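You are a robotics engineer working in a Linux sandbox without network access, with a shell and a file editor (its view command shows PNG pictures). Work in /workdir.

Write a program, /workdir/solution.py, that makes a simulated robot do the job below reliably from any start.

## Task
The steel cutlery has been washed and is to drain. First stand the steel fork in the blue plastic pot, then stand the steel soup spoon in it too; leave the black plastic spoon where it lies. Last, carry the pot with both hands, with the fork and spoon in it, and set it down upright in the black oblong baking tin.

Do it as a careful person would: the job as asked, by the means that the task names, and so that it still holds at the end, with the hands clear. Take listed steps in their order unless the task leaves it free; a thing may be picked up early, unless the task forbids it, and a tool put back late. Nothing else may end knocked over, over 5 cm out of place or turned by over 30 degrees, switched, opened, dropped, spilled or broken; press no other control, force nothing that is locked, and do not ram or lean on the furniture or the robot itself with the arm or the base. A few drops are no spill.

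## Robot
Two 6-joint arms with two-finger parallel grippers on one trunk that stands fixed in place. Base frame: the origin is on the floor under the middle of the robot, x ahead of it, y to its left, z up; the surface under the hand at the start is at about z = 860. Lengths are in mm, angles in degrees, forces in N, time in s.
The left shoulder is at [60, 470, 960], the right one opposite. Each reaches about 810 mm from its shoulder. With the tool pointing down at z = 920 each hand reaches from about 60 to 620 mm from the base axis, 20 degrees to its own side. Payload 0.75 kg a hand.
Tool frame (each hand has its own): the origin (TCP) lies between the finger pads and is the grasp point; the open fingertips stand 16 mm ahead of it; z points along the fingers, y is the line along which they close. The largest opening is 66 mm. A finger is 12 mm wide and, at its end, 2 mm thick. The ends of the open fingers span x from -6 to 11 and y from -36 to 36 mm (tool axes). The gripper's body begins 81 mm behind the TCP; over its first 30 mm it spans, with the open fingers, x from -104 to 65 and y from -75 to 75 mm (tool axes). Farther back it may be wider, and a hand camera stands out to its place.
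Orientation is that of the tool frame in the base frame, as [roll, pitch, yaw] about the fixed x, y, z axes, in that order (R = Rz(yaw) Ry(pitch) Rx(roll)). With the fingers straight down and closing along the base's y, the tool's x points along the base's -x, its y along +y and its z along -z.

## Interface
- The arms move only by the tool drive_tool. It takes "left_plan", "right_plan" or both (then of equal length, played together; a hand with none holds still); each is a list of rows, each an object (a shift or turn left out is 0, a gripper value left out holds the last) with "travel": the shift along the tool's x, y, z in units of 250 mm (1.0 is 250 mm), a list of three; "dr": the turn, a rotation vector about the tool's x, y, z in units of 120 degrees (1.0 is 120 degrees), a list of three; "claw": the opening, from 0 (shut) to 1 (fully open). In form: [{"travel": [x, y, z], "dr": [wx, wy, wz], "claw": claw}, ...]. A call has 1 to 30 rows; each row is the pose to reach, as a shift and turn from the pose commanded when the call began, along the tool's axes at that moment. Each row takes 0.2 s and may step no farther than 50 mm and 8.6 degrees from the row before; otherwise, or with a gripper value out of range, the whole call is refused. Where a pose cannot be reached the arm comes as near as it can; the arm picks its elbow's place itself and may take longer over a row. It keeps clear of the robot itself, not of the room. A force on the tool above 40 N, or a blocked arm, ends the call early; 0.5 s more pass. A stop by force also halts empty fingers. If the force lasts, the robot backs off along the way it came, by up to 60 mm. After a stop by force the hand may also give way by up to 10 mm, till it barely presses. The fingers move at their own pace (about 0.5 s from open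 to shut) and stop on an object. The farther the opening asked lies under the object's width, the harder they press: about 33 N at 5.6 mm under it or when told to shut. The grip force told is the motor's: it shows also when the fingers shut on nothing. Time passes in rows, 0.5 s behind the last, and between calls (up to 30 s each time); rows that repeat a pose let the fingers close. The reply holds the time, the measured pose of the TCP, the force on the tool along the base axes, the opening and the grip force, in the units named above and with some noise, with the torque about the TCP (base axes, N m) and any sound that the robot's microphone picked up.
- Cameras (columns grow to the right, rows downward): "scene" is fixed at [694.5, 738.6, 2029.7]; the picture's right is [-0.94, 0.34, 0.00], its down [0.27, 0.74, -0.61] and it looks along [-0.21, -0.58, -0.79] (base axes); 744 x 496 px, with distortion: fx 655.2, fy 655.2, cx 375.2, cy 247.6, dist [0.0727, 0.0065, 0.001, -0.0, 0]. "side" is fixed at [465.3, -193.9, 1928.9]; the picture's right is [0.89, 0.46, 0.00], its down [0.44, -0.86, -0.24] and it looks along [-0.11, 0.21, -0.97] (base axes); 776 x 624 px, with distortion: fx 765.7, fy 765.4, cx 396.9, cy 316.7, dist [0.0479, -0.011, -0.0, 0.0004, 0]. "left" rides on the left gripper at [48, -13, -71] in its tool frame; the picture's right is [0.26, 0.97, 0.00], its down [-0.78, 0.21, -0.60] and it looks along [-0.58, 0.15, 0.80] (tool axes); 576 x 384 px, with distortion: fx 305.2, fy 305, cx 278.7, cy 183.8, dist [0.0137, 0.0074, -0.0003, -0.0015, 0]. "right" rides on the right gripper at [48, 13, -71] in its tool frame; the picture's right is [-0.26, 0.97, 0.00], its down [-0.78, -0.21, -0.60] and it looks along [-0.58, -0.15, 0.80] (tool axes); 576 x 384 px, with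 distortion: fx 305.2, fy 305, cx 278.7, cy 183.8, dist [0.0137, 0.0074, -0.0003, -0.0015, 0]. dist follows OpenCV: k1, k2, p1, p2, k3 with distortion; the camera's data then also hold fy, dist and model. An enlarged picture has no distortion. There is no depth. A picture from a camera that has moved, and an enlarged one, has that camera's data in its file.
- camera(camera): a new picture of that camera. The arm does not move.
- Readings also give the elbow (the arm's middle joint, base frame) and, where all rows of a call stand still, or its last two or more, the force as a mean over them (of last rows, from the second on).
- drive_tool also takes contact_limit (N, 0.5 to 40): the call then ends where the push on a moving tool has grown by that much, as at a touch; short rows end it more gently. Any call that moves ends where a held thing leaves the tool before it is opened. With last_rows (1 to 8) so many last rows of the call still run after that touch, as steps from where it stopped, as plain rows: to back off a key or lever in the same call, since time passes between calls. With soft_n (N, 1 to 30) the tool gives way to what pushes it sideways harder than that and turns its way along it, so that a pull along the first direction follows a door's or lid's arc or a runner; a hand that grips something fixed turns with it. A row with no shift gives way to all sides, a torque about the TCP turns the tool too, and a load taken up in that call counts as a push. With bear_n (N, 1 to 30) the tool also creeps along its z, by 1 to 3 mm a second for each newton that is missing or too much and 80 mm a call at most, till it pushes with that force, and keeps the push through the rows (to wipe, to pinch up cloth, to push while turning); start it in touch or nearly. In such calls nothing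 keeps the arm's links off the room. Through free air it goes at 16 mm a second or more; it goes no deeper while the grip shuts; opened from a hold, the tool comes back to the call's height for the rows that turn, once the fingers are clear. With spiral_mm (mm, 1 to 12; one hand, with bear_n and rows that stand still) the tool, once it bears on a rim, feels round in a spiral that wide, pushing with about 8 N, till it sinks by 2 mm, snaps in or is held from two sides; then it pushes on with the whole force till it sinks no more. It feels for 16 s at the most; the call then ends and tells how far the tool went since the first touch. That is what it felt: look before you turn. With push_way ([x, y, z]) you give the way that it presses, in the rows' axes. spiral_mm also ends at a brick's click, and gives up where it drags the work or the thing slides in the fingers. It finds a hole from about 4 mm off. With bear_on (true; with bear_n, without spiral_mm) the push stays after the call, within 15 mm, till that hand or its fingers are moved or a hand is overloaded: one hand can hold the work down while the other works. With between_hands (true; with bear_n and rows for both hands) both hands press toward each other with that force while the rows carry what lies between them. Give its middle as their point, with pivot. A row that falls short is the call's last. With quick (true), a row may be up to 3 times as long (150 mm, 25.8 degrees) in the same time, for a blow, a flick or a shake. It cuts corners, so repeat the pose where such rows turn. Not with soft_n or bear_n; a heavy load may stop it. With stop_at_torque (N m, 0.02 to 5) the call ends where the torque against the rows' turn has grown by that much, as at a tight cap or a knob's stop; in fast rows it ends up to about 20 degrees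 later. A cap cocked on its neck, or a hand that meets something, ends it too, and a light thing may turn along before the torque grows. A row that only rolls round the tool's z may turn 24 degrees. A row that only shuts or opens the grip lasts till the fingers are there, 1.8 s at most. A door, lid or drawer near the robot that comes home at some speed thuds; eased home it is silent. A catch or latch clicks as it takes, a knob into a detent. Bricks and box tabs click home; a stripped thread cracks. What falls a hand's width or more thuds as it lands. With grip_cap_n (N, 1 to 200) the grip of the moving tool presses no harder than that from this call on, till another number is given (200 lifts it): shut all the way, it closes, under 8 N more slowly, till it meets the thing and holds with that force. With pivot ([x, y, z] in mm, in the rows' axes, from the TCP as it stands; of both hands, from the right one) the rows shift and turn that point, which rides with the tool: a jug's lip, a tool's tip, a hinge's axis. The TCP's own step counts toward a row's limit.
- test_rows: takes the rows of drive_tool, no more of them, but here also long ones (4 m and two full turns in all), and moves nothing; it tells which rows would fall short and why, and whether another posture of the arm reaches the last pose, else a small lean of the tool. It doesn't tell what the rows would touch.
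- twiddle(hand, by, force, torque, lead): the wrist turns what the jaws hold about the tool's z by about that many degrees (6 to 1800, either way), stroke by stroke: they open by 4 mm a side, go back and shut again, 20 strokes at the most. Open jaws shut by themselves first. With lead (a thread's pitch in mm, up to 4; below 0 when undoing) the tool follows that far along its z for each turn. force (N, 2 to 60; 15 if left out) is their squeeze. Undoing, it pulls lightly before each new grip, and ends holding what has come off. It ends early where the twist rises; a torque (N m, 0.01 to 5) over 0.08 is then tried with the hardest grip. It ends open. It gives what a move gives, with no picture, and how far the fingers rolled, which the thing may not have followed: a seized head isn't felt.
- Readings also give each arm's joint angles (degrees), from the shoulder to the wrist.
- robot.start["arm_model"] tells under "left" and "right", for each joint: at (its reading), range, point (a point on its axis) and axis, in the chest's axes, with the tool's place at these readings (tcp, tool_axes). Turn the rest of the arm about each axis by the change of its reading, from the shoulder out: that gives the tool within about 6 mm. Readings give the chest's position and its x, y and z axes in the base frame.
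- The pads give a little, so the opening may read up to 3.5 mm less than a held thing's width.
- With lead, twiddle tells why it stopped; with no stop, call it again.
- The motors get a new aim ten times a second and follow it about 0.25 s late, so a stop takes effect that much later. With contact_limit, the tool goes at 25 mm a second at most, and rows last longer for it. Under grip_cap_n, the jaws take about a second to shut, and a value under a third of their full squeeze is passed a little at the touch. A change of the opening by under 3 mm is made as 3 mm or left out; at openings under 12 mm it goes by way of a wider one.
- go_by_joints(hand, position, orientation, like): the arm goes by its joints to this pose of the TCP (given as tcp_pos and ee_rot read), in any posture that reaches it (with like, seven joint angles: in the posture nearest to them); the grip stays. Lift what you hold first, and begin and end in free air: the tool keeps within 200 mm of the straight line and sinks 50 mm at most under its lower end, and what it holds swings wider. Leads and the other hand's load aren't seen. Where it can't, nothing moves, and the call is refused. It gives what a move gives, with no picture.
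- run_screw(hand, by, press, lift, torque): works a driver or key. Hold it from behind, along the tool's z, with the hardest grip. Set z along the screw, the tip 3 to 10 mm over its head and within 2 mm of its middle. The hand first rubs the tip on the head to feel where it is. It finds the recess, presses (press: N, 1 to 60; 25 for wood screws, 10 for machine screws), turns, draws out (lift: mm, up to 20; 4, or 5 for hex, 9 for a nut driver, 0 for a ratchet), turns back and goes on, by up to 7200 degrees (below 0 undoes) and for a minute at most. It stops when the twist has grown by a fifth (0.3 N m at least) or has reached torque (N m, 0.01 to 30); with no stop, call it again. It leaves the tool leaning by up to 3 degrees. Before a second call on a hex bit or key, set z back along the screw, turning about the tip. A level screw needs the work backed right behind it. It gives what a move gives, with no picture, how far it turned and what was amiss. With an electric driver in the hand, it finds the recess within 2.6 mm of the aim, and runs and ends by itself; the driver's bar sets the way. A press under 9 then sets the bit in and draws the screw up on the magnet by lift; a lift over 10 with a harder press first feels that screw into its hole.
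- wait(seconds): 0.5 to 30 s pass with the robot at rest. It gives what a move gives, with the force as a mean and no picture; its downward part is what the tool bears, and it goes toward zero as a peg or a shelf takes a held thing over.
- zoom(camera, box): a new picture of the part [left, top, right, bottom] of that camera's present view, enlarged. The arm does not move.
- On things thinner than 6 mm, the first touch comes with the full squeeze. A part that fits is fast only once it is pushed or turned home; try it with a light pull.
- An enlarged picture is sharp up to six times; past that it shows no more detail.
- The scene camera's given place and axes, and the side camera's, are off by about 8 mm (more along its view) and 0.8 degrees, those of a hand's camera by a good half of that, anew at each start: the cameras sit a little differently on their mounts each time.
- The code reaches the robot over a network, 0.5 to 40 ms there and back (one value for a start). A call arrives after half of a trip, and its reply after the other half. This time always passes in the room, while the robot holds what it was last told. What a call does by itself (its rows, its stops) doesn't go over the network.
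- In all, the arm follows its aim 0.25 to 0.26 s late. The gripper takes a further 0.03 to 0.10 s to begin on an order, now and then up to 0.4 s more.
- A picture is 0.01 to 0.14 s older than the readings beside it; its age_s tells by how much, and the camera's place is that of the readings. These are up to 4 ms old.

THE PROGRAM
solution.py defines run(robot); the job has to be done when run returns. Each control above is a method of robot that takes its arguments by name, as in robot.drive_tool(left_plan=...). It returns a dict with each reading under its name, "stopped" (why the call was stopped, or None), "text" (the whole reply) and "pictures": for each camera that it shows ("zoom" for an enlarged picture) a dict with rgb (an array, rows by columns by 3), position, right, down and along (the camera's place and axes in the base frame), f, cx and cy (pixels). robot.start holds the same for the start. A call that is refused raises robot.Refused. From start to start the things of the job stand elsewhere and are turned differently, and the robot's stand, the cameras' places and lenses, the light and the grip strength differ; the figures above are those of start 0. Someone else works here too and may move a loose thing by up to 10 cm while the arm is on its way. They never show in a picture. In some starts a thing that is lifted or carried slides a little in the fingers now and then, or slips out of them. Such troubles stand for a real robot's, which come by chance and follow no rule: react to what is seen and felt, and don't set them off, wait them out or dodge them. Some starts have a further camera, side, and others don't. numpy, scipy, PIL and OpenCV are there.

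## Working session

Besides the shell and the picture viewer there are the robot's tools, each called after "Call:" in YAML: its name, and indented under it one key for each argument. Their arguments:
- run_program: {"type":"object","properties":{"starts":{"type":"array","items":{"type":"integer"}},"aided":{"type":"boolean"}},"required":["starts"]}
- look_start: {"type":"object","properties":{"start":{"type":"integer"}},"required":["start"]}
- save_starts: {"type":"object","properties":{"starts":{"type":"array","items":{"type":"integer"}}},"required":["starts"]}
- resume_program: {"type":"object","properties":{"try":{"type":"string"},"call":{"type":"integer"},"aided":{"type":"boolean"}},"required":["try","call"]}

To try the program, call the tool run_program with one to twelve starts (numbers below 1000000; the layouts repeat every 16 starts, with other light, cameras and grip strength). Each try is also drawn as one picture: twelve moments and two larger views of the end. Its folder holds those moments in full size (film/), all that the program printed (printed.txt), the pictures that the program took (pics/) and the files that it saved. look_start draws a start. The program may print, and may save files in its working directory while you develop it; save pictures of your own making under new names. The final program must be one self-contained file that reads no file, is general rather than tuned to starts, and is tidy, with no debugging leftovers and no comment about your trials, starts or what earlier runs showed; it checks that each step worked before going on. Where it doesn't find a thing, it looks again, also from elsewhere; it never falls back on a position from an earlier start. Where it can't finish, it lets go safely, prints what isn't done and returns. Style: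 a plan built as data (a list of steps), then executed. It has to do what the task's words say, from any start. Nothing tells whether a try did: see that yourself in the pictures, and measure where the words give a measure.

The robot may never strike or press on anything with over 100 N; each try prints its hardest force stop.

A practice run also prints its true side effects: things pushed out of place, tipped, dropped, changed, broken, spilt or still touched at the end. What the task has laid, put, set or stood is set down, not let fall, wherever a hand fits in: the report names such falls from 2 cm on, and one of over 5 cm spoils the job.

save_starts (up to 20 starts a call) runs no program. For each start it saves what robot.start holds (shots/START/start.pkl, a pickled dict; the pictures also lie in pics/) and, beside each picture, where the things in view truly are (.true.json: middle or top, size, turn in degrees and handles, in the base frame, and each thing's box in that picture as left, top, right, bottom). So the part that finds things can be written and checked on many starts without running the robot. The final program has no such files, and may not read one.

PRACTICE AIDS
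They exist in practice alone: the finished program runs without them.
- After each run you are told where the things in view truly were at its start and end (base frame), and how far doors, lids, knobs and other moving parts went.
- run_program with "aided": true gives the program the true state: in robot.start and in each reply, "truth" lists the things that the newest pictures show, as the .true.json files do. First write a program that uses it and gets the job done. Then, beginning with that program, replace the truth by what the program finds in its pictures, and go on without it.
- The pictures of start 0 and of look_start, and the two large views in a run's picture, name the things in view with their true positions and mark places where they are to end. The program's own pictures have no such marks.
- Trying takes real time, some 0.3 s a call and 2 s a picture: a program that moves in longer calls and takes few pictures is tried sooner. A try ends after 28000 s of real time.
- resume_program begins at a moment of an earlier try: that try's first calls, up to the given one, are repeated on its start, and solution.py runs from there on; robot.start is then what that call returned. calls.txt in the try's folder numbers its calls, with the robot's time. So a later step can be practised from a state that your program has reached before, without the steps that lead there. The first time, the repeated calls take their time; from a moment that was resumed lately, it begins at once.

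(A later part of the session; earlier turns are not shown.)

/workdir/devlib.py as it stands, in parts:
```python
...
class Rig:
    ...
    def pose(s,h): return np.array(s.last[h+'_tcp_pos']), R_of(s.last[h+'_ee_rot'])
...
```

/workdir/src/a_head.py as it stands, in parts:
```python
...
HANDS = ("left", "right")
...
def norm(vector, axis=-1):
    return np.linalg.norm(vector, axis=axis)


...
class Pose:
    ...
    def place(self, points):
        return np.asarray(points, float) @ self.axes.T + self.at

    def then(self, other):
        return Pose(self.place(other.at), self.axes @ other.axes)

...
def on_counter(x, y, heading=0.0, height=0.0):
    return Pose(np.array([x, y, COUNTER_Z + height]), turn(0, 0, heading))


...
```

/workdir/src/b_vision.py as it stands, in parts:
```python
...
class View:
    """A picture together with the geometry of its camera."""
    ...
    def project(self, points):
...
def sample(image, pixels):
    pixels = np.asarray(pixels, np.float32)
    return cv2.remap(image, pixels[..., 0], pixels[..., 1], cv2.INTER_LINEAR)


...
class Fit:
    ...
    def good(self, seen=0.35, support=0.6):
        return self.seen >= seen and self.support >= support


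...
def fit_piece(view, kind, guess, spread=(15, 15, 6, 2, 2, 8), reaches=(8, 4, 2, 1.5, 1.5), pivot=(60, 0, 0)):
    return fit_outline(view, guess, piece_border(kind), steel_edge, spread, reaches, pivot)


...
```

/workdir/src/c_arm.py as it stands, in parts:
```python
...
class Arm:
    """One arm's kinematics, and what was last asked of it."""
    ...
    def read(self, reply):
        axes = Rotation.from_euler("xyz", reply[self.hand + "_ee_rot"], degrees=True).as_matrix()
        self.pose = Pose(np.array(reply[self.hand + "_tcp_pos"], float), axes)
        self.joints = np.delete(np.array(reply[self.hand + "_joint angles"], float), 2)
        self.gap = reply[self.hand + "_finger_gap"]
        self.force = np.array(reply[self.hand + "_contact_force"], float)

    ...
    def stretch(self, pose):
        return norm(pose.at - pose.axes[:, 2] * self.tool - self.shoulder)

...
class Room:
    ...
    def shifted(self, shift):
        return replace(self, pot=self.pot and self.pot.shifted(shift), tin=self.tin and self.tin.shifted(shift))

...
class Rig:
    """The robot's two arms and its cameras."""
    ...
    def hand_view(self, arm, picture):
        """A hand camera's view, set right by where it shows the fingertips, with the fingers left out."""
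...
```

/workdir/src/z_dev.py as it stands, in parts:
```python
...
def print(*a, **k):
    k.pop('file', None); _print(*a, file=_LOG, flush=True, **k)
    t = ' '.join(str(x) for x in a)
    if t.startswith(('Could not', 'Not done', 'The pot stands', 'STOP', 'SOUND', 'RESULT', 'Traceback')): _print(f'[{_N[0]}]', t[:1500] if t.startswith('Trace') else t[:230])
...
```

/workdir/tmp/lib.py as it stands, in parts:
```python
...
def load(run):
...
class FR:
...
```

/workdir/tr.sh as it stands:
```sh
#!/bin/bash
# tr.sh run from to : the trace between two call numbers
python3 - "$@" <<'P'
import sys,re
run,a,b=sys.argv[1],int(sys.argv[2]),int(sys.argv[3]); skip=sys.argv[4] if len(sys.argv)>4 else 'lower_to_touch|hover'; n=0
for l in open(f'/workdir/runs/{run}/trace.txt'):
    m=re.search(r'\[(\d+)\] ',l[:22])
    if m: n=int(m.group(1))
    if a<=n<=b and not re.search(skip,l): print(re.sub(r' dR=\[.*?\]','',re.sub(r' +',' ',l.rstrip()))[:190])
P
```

View /workdir/tmp/a.png

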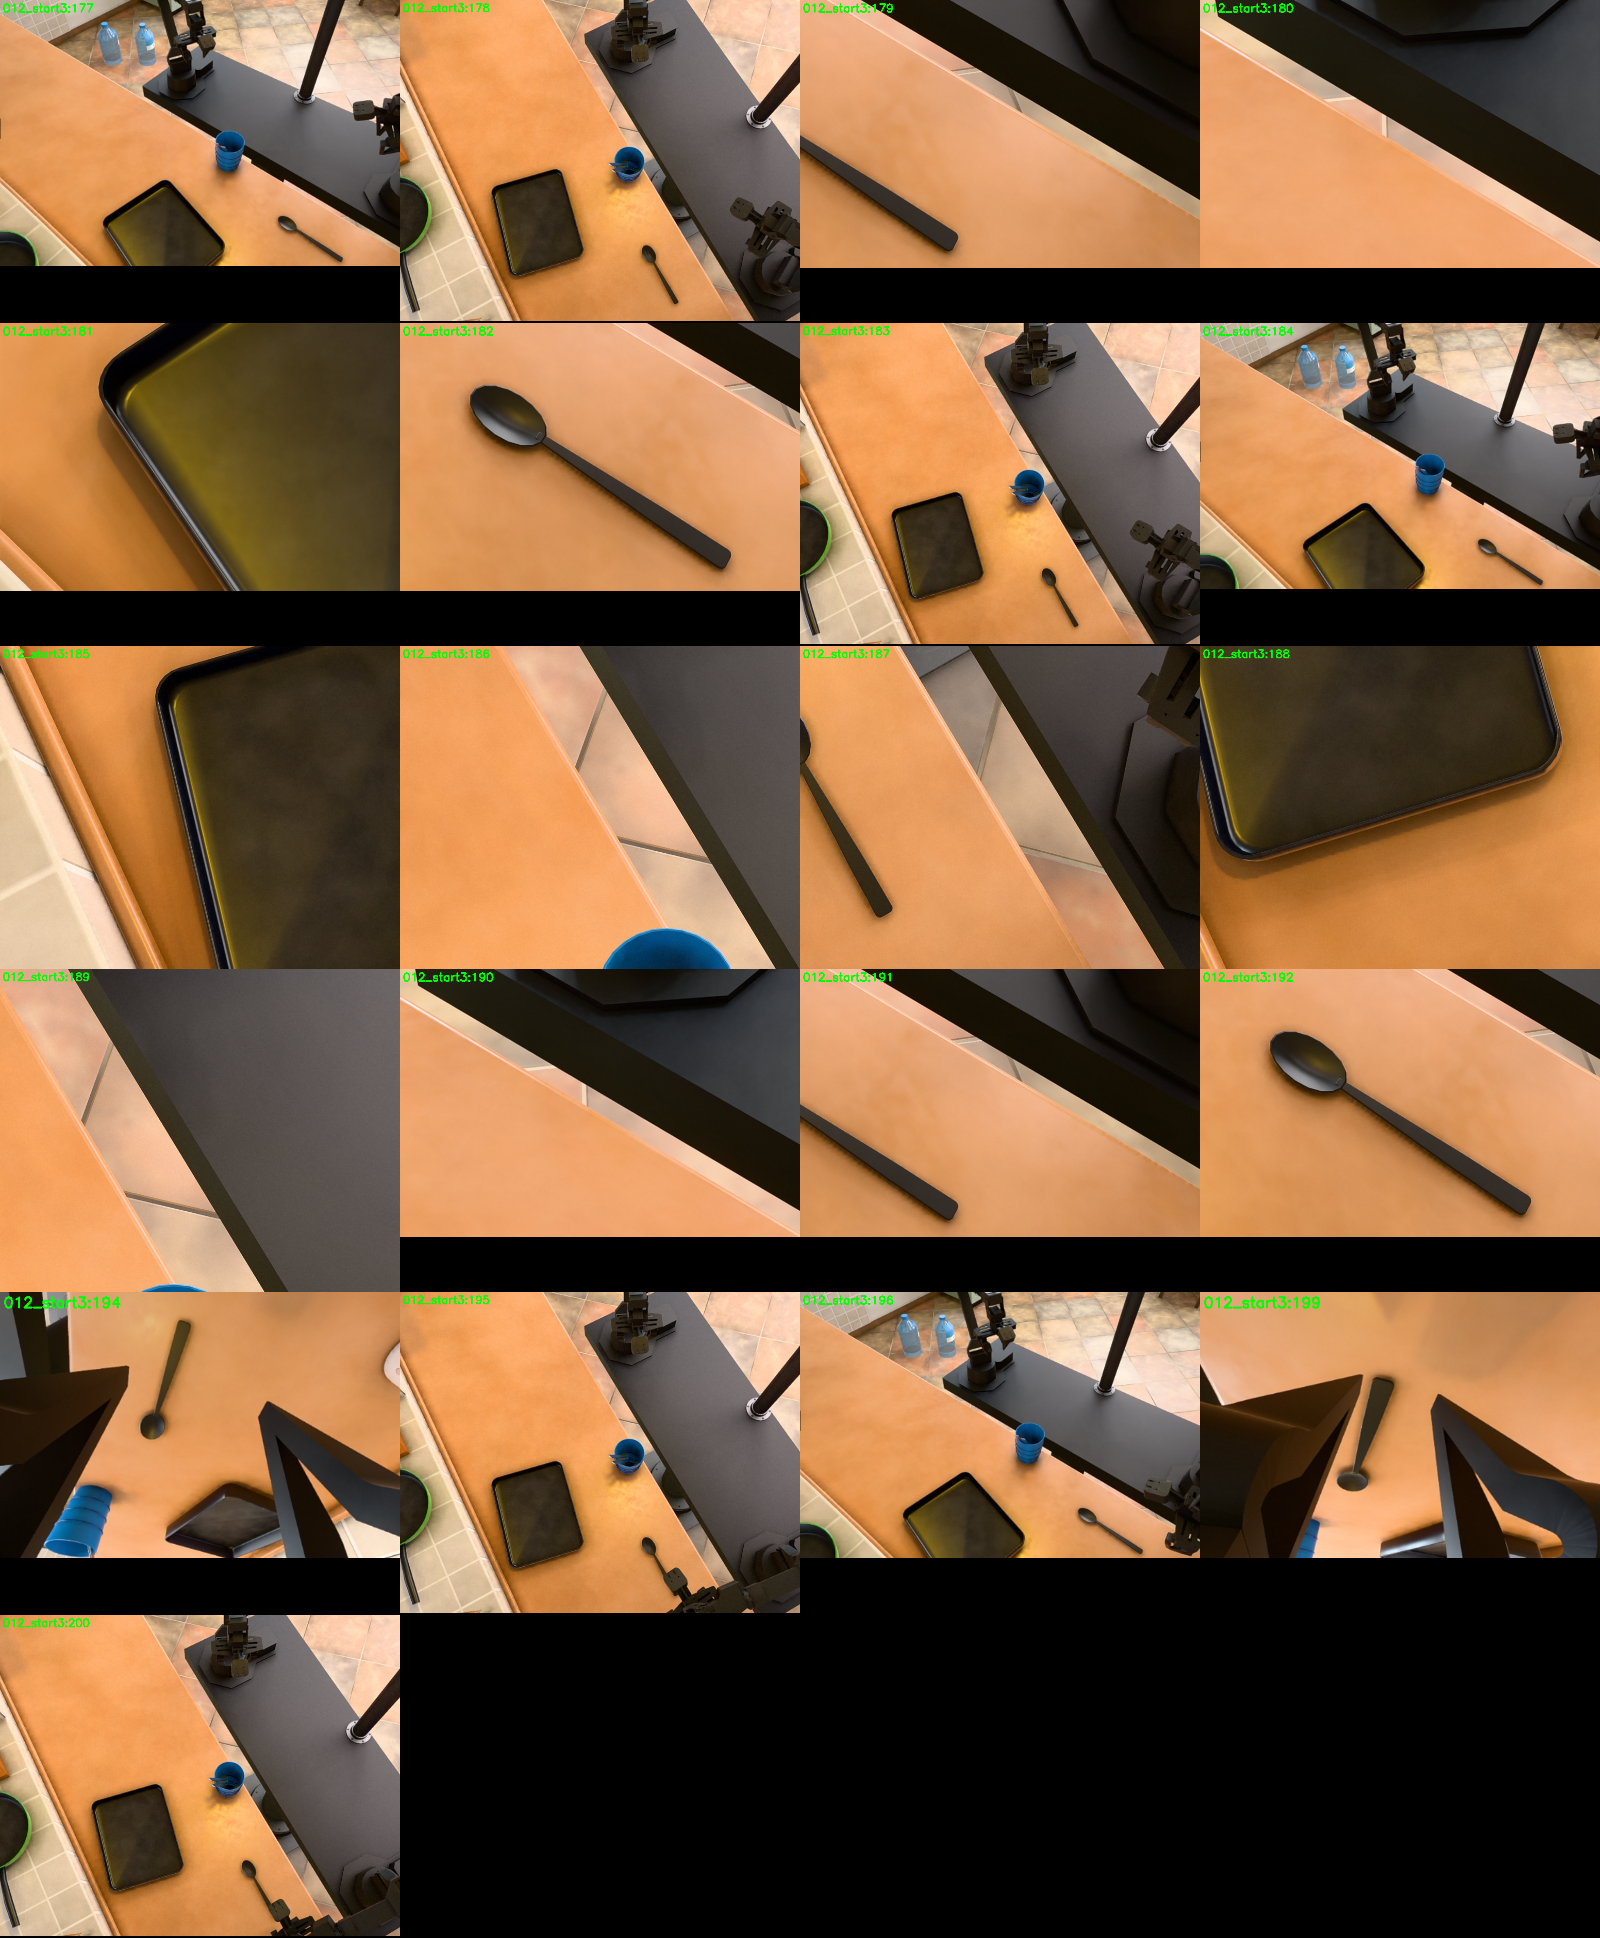

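```bash
cd /workdir && cat > tmp/tb.py <<'EOF'
import sys; sys.path.insert(0,'/workdir/tmp')
from lib import *
NM={'fork':'fork','soup spoon':'spoon','salad spoon':'spoon'}
def stats(v,P):
    x=np.linspace(8,110,30); z=0*x
    mid,l,r=(P.place(np.stack([x,z+y,z],1)) for y in (0,15,-15))
    px=[v.project(p)[None] for p in (mid,l,r)]
    ok=np.all([sample(v.clear,p)[0]>.99 for p in px],0)
    if ok.sum()<10: return None
    a,b,c=(sample(v.logs,p)[0][ok] for p in px)
    return np.median(a-(b+c)/2,0), np.median(a,0)
out=[]
def test(v,T,tag):
    for name,kind in NM.items():
        t=T.get(name)
        if not t or t['centre'][2]>870: continue
        P=on_counter(*t['centre'][:2],t['yaw'],5).then(Pose(np.array([-95.,0,0])))
        if sample(v.clear,v.project(P.place([[10,0,0],[95,0,0],[180,0,0]]))[None]).min()<.99: continue
        fs=[fit_piece(v,kind,P.shifted([dx,dy,0])) for dx,dy in ((0,0),(12,0),(-12,0),(0,12),(0,-12))]
        f=max(fs,key=lambda f:f.support)
        if f.good(.5,.7):
            s=stats(v,f.pose)
            if s: out.append((name,tag,f.support,*s))
for s in range(16):
    d=pickle.load(open(f'shots/{s}/start.pkl','rb')); T={}
    for c in ['scene','side','left','right']:
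        for th in json.load(open(f'shots/{s}/pics/000_{c}.true.json'))['things']: T[th['name']]=th
    for c,p in d['pictures'].items(): test(View(p),T,f's{s}{c}')
for run in sorted(glob.glob('runs/01[12]*')):
    run=run[5:]; start,log=load(run); rig=Rig(FR(start)); T={t['name']:t for t in start['truth']}; k=0
    for n in range(1,min(len(log),200)):
        name,kw,r=log[n]
        if not isinstance(r,dict): continue
        if 'left_tcp_pos' in r:
            for a in rig.arms.values(): a.read(r)
        for t in r.get('truth') or []: T[t['name']]=t
        if name=='zoom': test(View(r['pictures']['zoom']),T,f'{run}:{n}z')
        elif name=='camera' and kw['camera'] in HANDS and rig.arms[kw['camera']].gap>30: test(rig.hand_view(rig.arms[kw['camera']],r['pictures'][kw['camera']]),T,f'{run}:{n}h')
np.set_printoptions(precision=2)
pickle.dump(out,open('tmp/tb.pkl','wb'))
for grp in (('fork','soup spoon'),('salad spoon',)):
    o=sorted([x for x in out if x[0] in grp],key=lambda x:x[3][1]); print(grp,len(o))
    for x in o[:10]+o[-10:]: print('  ',x[0],x[1],f'{x[2]:.2f}',x[3],x[4])
EOF
python3 tmp/tb.py
```

```text
('fork', 'soup spoon') 226
   soup spoon s1scene 0.87 [-0.62 -0.51 -0.3 ] [4.22 3.9  3.75]
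   soup spoon 011_start8:89h 0.99 [-0.62 -0.35  0.03] [4.71 4.54 4.26]
   soup spoon 011_start9:10h 1.00 [-0.53 -0.33 -0.13] [5.01 4.9  4.76]
   soup spoon s9scene 1.00 [-0.55 -0.28  0.02] [4.93 4.82 4.71]
   soup spoon 011_start9:14h 0.97 [-0.47 -0.28 -0.1 ] [4.99 4.89 4.82]
   soup spoon 011_start1:88z 1.00 [-0.58 -0.27  0.06] [4.85 4.75 4.58]
   soup spoon 011_start8:85h 1.00 [-0.55 -0.24  0.14] [4.87 4.72 4.51]
   soup spoon s11scene 0.96 [-0.47 -0.22  0.17] [4.8  4.66 4.41]
   fork 011_start7:8z 0.90 [-0.49 -0.22  0.04] [5.02 4.96 4.86]
   fork 012_start7:7z 0.89 [-0.49 -0.21  0.04] [5.02 4.96 4.87]
   fork 012_start3:8z 0.88 [0.12 0.4  0.69] [5.55 5.5  5.46]
   soup spoon s15scene 1.00 [0.01 0.4  0.78] [5.46 5.48 5.45]
   fork s6scene 0.98 [0.16 0.42 0.69] [5.51 5.44 5.38]
   soup spoon s6scene 1.00 [0.14 0.44 0.72] [5.52 5.45 5.38]
   soup spoon s3scene 1.00 [0.17 0.46 0.81] [5.52 5.47 5.44]
   fork s3scene 1.00 [0.2  0.47 0.77] [5.56 5.5  5.46]
   fork 011_start9:83z 0.97 [0.44 0.67 1.07] [5.13 5.07 5.01]
   fork 011_start9:117z 0.97 [0.44 0.68 1.06] [5.13 5.08 5.02]
   fork 011_start9:55z 0.96 [0.44 0.68 1.08] [5.13 5.07 5.01]
   fork 011_start9:143z 0.97 [0.45 0.69 1.07] [5.13 5.07 5.02]
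('salad spoon',) 38
   salad spoon s4left 0.95 [-1.64 -1.42 -1.14] [3.51 3.44 3.33]
   salad spoon s10side 0.91 [-1.53 -1.38 -1.09] [3.6  3.4  3.29]
   salad spoon s5left 0.86 [-1.6  -1.37 -1.21] [3.6  3.51 3.14]
   salad spoon s9left 0.78 [-1.44 -1.33 -1.12] [3.98 3.75 3.55]
   salad spoon s7scene 0.72 [-1.4  -1.33 -1.16] [3.7  3.46 3.14]
   salad spoon s9side 0.76 [-1.46 -1.32 -1.01] [3.93 3.72 3.61]
   salad spoon s5side 0.93 [-1.6  -1.32 -1.07] [3.55 3.46 3.15]
   salad spoon s13left 0.78 [-1.45 -1.3  -1.23] [3.9  3.66 3.18]
   salad spoon s0left 0.75 [-1.44 -1.3  -1.17] [3.94 3.72 3.38]
   salad spoon s12side 0.80 [-1.43 -1.3  -1.15] [3.55 3.28 2.85]
   salad spoon 011_start9:119h 1.00 [-1.18 -0.97 -0.65] [4.38 4.28 4.26]
   salad spoon 011_start1:24h 0.96 [-1.19 -0.92 -0.65] [4.19 4.12 3.98]
   salad spoon 012_start3:192z 0.99 [-1.17 -0.91 -0.54] [4.16 4.04 3.93]
   salad spoon 012_start3:182z 0.98 [-1.16 -0.9  -0.54] [4.16 4.04 3.93]
   salad spoon s3scene 0.98 [-1.05 -0.79 -0.44] [4.23 4.1  3.98]
   salad spoon 012_start3:194h 0.95 [-0.95 -0.79 -0.92] [4.44 4.25 3.62]
   salad spoon s0scene 0.76 [-0.89 -0.78 -0.85] [4.51 4.24 3.58]
   salad spoon s14scene 0.97 [-0.96 -0.73 -0.46] [4.24 4.15 4.07]
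   salad spoon 012_start5:152h 0.71 [-0.08 -0.06 -0.03] [3.02 4.47 4.95]
   salad spoon 012_start7:167h 0.96 [-0.18  0.02  0.04] [3.2  4.55 5.05]
```

```bash
cd /workdir && cat > tmp/fc.py <<'EOF'
import sys; sys.path.insert(0,'/workdir/tmp')
from lib import *
for run in sys.argv[1:]:
    start,log=pickle.load(open(f'runs/{run}/log.pkl','rb')); rig=Rig.__new__(Rig); arms={h:Arm(h,start) for h in HANDS}; prev=None
    for n,(name,k,r) in enumerate(log,1):
        if name!='drive_tool' or not isinstance(r,dict): continue
        for a in arms.values(): a.read(r)
        p=np.mean([a.pose.at for a in arms.values()],0)
        if 'left_plan' in k and 'right_plan' in k and prev is not None and p[0]-prev[0]>8 and norm(arms['left'].pose.at-arms['right'].pose.at)<120:
            print(run,n,p,' | '.join(f"st{a.stretch(a.pose):.0f} F{a.force} {norm(a.force):.0f} g{r[h+'_gripper_force']}" for h,a in arms.items()))
        prev=p
EOF
python3 tmp/fc.py 012_start4 012_start5 011_start7 011_start8 011_start9 011_start1; cat tmp/ff.py | head -30; grep -n "== take" runs/012_start7/trace.txt | head -1; ./tr.sh 012_start7 152 162 | cut -c1-150
```

```text
012_start4 237 [ 382.5  -14.  1018.5] st418 F[-11.5  12.9  -1.5] 17 g1.8 | st414 F[-13.5 -13.   -2.4] 19 g4.8
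012_start4 240 [ 409.5  -18.3 1017.8] st440 F[-12.1  13.6  -2.2] 18 g2.0 | st433 F[-14.2 -13.   -3.1] 20 g4.7
012_start4 243 [ 437.9  -23.4 1017. ] st464 F[-14.   14.8  -2. ] 20 g1.9 | st453 F[-15.  -13.2  -2.9] 20 g4.2
012_start4 246 [ 464.4  -27.9 1017.4] st488 F[-13.6  14.   -1.9] 20 g3.1 | st474 F[-17.2 -12.6  -2.6] 21 g4.3
012_start4 249 [ 492.2  -32.2 1017.4] st512 F[-16.5  15.7  -2.3] 23 g1.9 | st495 F[-17.8 -13.5  -2.9] 23 g4.4
012_start4 252 [ 519.   -36.5 1018.2] st535 F[-18.1  15.1  -3.1] 24 g2.7 | st519 F[-18.8 -13.4  -3.2] 23 g4.5
012_start5 185 [ 277.6  119.8 1022.8] st248 F[-11.8  10.6  -4.5] 16 g3.5 | st451 F[ -9.7 -19.3  -0.8] 22 g1.6
012_start5 188 [ 304.1  111.2 1022.1] st271 F[-11.9  11.6  -3.4] 17 g3.7 | st455 F[-10.1 -20.7  -0.2] 23 g3.1
012_start5 191 [ 331.2  102.  1022.3] st298 F[-12.   11.7  -3.6] 17 g3.6 | st460 F[ -8.9 -18.1   0.6] 20 g2.7
012_start5 194 [ 356.8   94.2 1021.9] st325 F[-10.9  10.6  -2.8] 15 g3.7 | st466 F[-12.3 -19.5  -1. ] 23 g2.2
012_start5 197 [ 385.    85.8 1021.6] st353 F[-13.8  12.   -2.4] 18 g2.8 | st476 F[-13.7 -19.1  -1.3] 24 g1.9
012_start5 200 [ 408.4   79.4 1021.6] st378 F[-12.1  10.7  -2.5] 16 g3.6 | st483 F[-16.6 -19.3  -1.9] 26 g2.4
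012_start5 203 [ 436.1   69.  1020.8] st410 F[-13.5  10.8  -2.9] 18 g3.4 | st492 F[-15.4 -18.4  -2.2] 24 g1.9
012_start5 206 [ 462.4   60.2 1020.8] st439 F[-14.6  11.6  -2.8] 19 g4.1 | st503 F[-17.2 -17.9  -1.6] 25 g1.8
012_start5 209 [ 489.4   52.5 1022.2] st470 F[-16.1  11.9  -3. ] 20 g3.1 | st515 F[-18.3 -19.5  -3. ] 27 g2.7
012_start5 212 [ 516.    42.2 1021.9] st503 F[-17.8  12.4  -2.9] 22 g3.6 | st525 F[-19.6 -18.4  -3.2] 27 g1.8
012_start5 215 [ 541.4   36.2 1019.7] st530 F[-18.7  14.5  -2.9] 24 g3.3 | st539 F[-22.5 -19.4  -2.8] 30 g2.1
011_start7 169 [ 367.9   42.6 1006.5] st356 F[-15.2  17.6   1.1] 23 g6.8 | st421 F[ -6.  -22.3   0.5] 23 g4.9
011_start7 170 [ 388.    48.8 1005.1] st371 F[-17.2  16.2  -0.5] 24 g6.9 | st435 F[ -7.3 -21.6  -1.3] 23 g4.4
011_start7 171 [ 408.2   52.9 1004.2] st391 F[-15.8  14.8  -1.1] 22 g6.2 | st447 F[ -9.4 -21.1  -1.5] 23 g3.9
011_start7 172 [ 431.4   59.2 1003.6] st410 F[-17.7  15.2   0.4] 23 g7.2 | st465 F[ -9.3 -21.5  -1. ] 23 g3.8
011_start7 173 [ 452.    64.1 1003.6] st428 F[-18.2  14.5   0.9] 23 g6.5 | st479 F[-10.6 -21.8   0.1] 24 g4.7
011_start7 174 [ 472.9   70.8 1003.5] st448 F[-19.1  14.3  -0.2] 24 g6.7 | st496 F[ -9.3 -20.8  -1.5] 23 g3.8
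011_start7 175 [ 496.2   74.9 1003.2] st472 F[-19.7  14.1   0.8] 24 g7.1 | st512 F[-12.6 -23.6  -1.4] 27 g4.1
011_start7 176 [ 514.5   81.3 1004.7] st493 F[-20.2  13.3  -0.9] 24 g7.1 | st527 F[-13.8 -20.8  -2.3] 25 g4.1
011_start7 177 [ 536.    85.3 1003.1] st515 F[-23.7  12.   -0.7] 27 g5.8 | st542 F[-15.8 -19.9  -2.6] 26 g3.4
011_start7 178 [ 559.2   91.8 1003.8] st540 F[-23.5  12.9  -0.2] 27 g5.6 | st562 F[-18.2 -23.3  -2.8] 30 g3.5
011_start7 204 [ 576.9   96.7 1031.5] st564 F[-25.3   6.6  -3.9] 26 g0.1 | st588 F[-24.7 -18.1  -2. ] 31 g0.2
011_start7 227 [589.5 100.3 991.9] st555 F[-11.6   2.4   1.4] 12 g0.0 | st585 F[-21.6 -16.4   1.7] 27 g0.1
011_start8 198 [ 406.1   54.8 1012.4] st364 F[-11.1  15.9  -2. ] 19 g3.9 | st463 F[-13.  -21.1   0. ] 25 g13.1
011_start8 199 [ 429.2   61.9 1011.5] st383 F[-10.6  15.5  -2. ] 19 g3.8 | st478 F[-14.2 -21.9   0.1] 26 g13.2
011_start8 200 [ 452.2   68.6 1010.3] st404 F[-11.6  15.9  -2.2] 20 g3.7 | st494 F[-15.  -22.5  -0.1] 27 g13.3
011_start8 201 [ 474.3   74.6 1009.9] st426 F[-10.   15.1  -2.2] 18 g4.5 | st509 F[-16.8 -22.1  -0.2] 28 g12.6
011_start8 202 [ 497.2   82.  1010.4] st450 F[-10.5  14.5  -2.6] 18 g5.2 | st527 F[-21.1 -22.3  -0.5] 31 g12.4
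011_start8 203 [ 519.1   87.5 1010.6] st475 F[-9.6 14.3 -2. ] 17 g5.5 | st541 F[-22.1 -23.1  -0.5] 32 g12.1
011_start8 204 [ 540.8   94.1 1010.8] st500 F[-9.6 13.2 -3.1] 17 g4.9 | st559 F[-25.2 -24.   -1.2] 35 g12.1
011_start9 313 [ 401.9   91.6 1011. ] st347 F[-12.   13.9  -0.1] 18 g8.0 | st481 F[-13.4 -23.9  -1.4] 27 g6.5
011_start9 314 [ 423.9   87.4 1011.4] st372 F[-11.4  12.3   0. ] 17 g11.3 | st490 F[-15.7 -23.1  -1.5] 28 g6.8
011_start9 315 [ 444.4   81.9 1010.6] st396 F[-12.6  14.4  -1.2] 19 g10.5 | st496 F[-16.  -24.3  -2. ] 29 g6.9
011_start9 316 [ 467.2   77.2 1010.4] st422 F[-12.2  14.2  -1.1] 19 g10.7 | st505 F[-18.1 -23.9  -2. ] 30 g6.4
011_start9 317 [ 487.7   72.7 1009.3] st447 F[-12.2  13.3  -1. ] 18 g10.9 | st513 F[-19.8 -22.7  -1.4] 30 g6.4
011_start9 318 [ 508.5   66.  1009. ] st475 F[-13.3  14.4  -2.5] 20 g7.4 | st519 F[-18.4 -23.4  -0.6] 30 g6.9
011_start9 319 [ 531.6   61.9 1009.1] st503 F[-15.7  15.   -2.2] 22 g7.2 | st530 F[-17.8 -22.   -1.3] 28 g6.3
011_start9 320 [ 551.3   57.5 1010. ] st530 F[-17.6  15.9  -2.2] 24 g7.5 | st539 F[-21.9 -21.6  -1.9] 31 g6.9
011_start1 220 [ 389.6  102.5 1003.9] st343 F[-12.3  14.8  -1.3] 19 g3.6 | st469 F[-12.7 -24.8   0.7] 28 g3.8
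011_start1 221 [ 412.9   98.4 1001.8] st371 F[-12.5  14.4  -0.9] 19 g3.1 | st476 F[-12.3 -23.7   0.8] 27 g3.5
011_start1 222 [ 436.5   95.7 1001.9] st398 F[-12.9  13.6  -1.2] 19 g3.6 | st486 F[-13.  -23.3   0.3] 27 g3.2
011_start1 223 [ 459.5   92.5 1001.5] st425 F[-13.7  14.2  -1.2] 20 g3.1 | st495 F[-13.9 -22.9   0.4] 27 g3.4
011_start1 224 [ 482.2   88.8 1001.5] st453 F[-13.8  13.3  -0.5] 19 g2.8 | st505 F[-16.5 -21.8  -0.5] 27 g3.5
011_start1 225 [ 505.3   85.2 1001.6] st481 F[-15.6  13.6  -1.6] 21 g2.6 | st517 F[-14.8 -22.5  -0.1] 27 g2.8
011_start1 226 [ 528.2   81.9 1001.2] st510 F[-16.7  13.9  -1.4] 22 g3.0 | st527 F[-17.1 -21.6  -0.9] 28 g2.8
011_start1 227 [ 552.5   78.7 1001.4] st540 F[-20.6  14.6  -2. ] 25 g3.4 | st540 F[-17.8 -22.1  -0.3] 28 g2.3
import sys; sys.path.insert(0,'/workdir/tmp')
from lib import *
rows=[]
for run in sys.argv[1:]:
    start,log=pickle.load(open(f'runs/{run}/log.pkl','rb')); arms={h:Arm(h,start) for h in HANDS}
    for n,(name,k,r) in enumerate(log,1):
        if name!='drive_tool' or not isinstance(r,dict): continue
        both='left_plan' in k and 'right_plan' in k and r['left_finger_gap']<65.3
        for h in HANDS:
            if h+'_plan' in k:
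                a=arms[h]; a.read(r); rows.append((a.stretch(a.pose),norm(r[h+'_contact_force']),both,run,n,h))
print('arm',a.upper,a.fore,a.tool)
for lo in range(400,600,20):
    for both in (False,True):
        x=[r for r in rows if lo<=r[0]<lo+20 and r[2]==both]
        if x: m=max(x,key=lambda r:r[1]); print(lo,'carry' if both else 'free ',len(x),f'median {np.median([r[1] for r in x]):.0f} max {m[1]:.0f}',m[3:])
209:== take the pot in both hands
 [152] recognise ['spoon'] -> None
 [153] recognise ['spoon'] -> None
 [154] recognise ['spoon'] -> None
 [155] recognise ['spoon'] -> None
 [155] survey [] -> {pot: <[358.8 50.4 859.9] h0 t0.1>, tin: <[600.5 170.5 856.3] h113 t1.4>}
== take the pot in both hands
 [157] best_of find_pot 1.00/0.96 [] -> <[358.8 50.5 859.9] h0 t0.1>
 [157] find_pot [] -> <[358.8 50.5 859.9] h0 t0.1>
 [157] best_of find_tin 1.00/1.00 1.00/0.60 1.00/1.00 1.00/0.50 1.00/0.44 1.00/0.42 1.00/0.39 1.00/0.19 1.00/0.42 1.00/0.25 1.00/0.42 1.00/0.38 1.00/0
 [157] survey [] -> {pot: <[358.8 50.5 859.9] h0 t0.1>, tin: <[600.5 170.6 856.3] h113 t1.4>}
 [157] choose_headings [] -> {left: -70, right: 80}
[158] t=211.9 travel<take_pot l n=30 p=[ 211.8 147.5 1074.5] d=[-107. -12.7 11.1] F=[-0.4, 0.0, 5.9] gap=66.0 g=0.1
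[159] t=215.6 travel<take_pot l n=16 p=[ 319.1 159.9 1063.1] d=[ 0.3 -0.3 -0.3] F=[0.1, -1.6, 6.4] gap=66.0 g=0.1
[160] t=222.2 travel<take_pot r n=30 p=[ 238.5 -77.6 1081.2] d=[-99.9 -13.2 17.7] F=[-8.8, -10.1, -3.6] gap=66.0 g=0.1
[161] t=225.5 travel<take_pot r n=14 p=[ 339.7 -64.2 1063.1] d=[ 1.3 0.2 -0.4] F=[-7.0, -8.6, -0.5] gap=66.0 g=0.1
```

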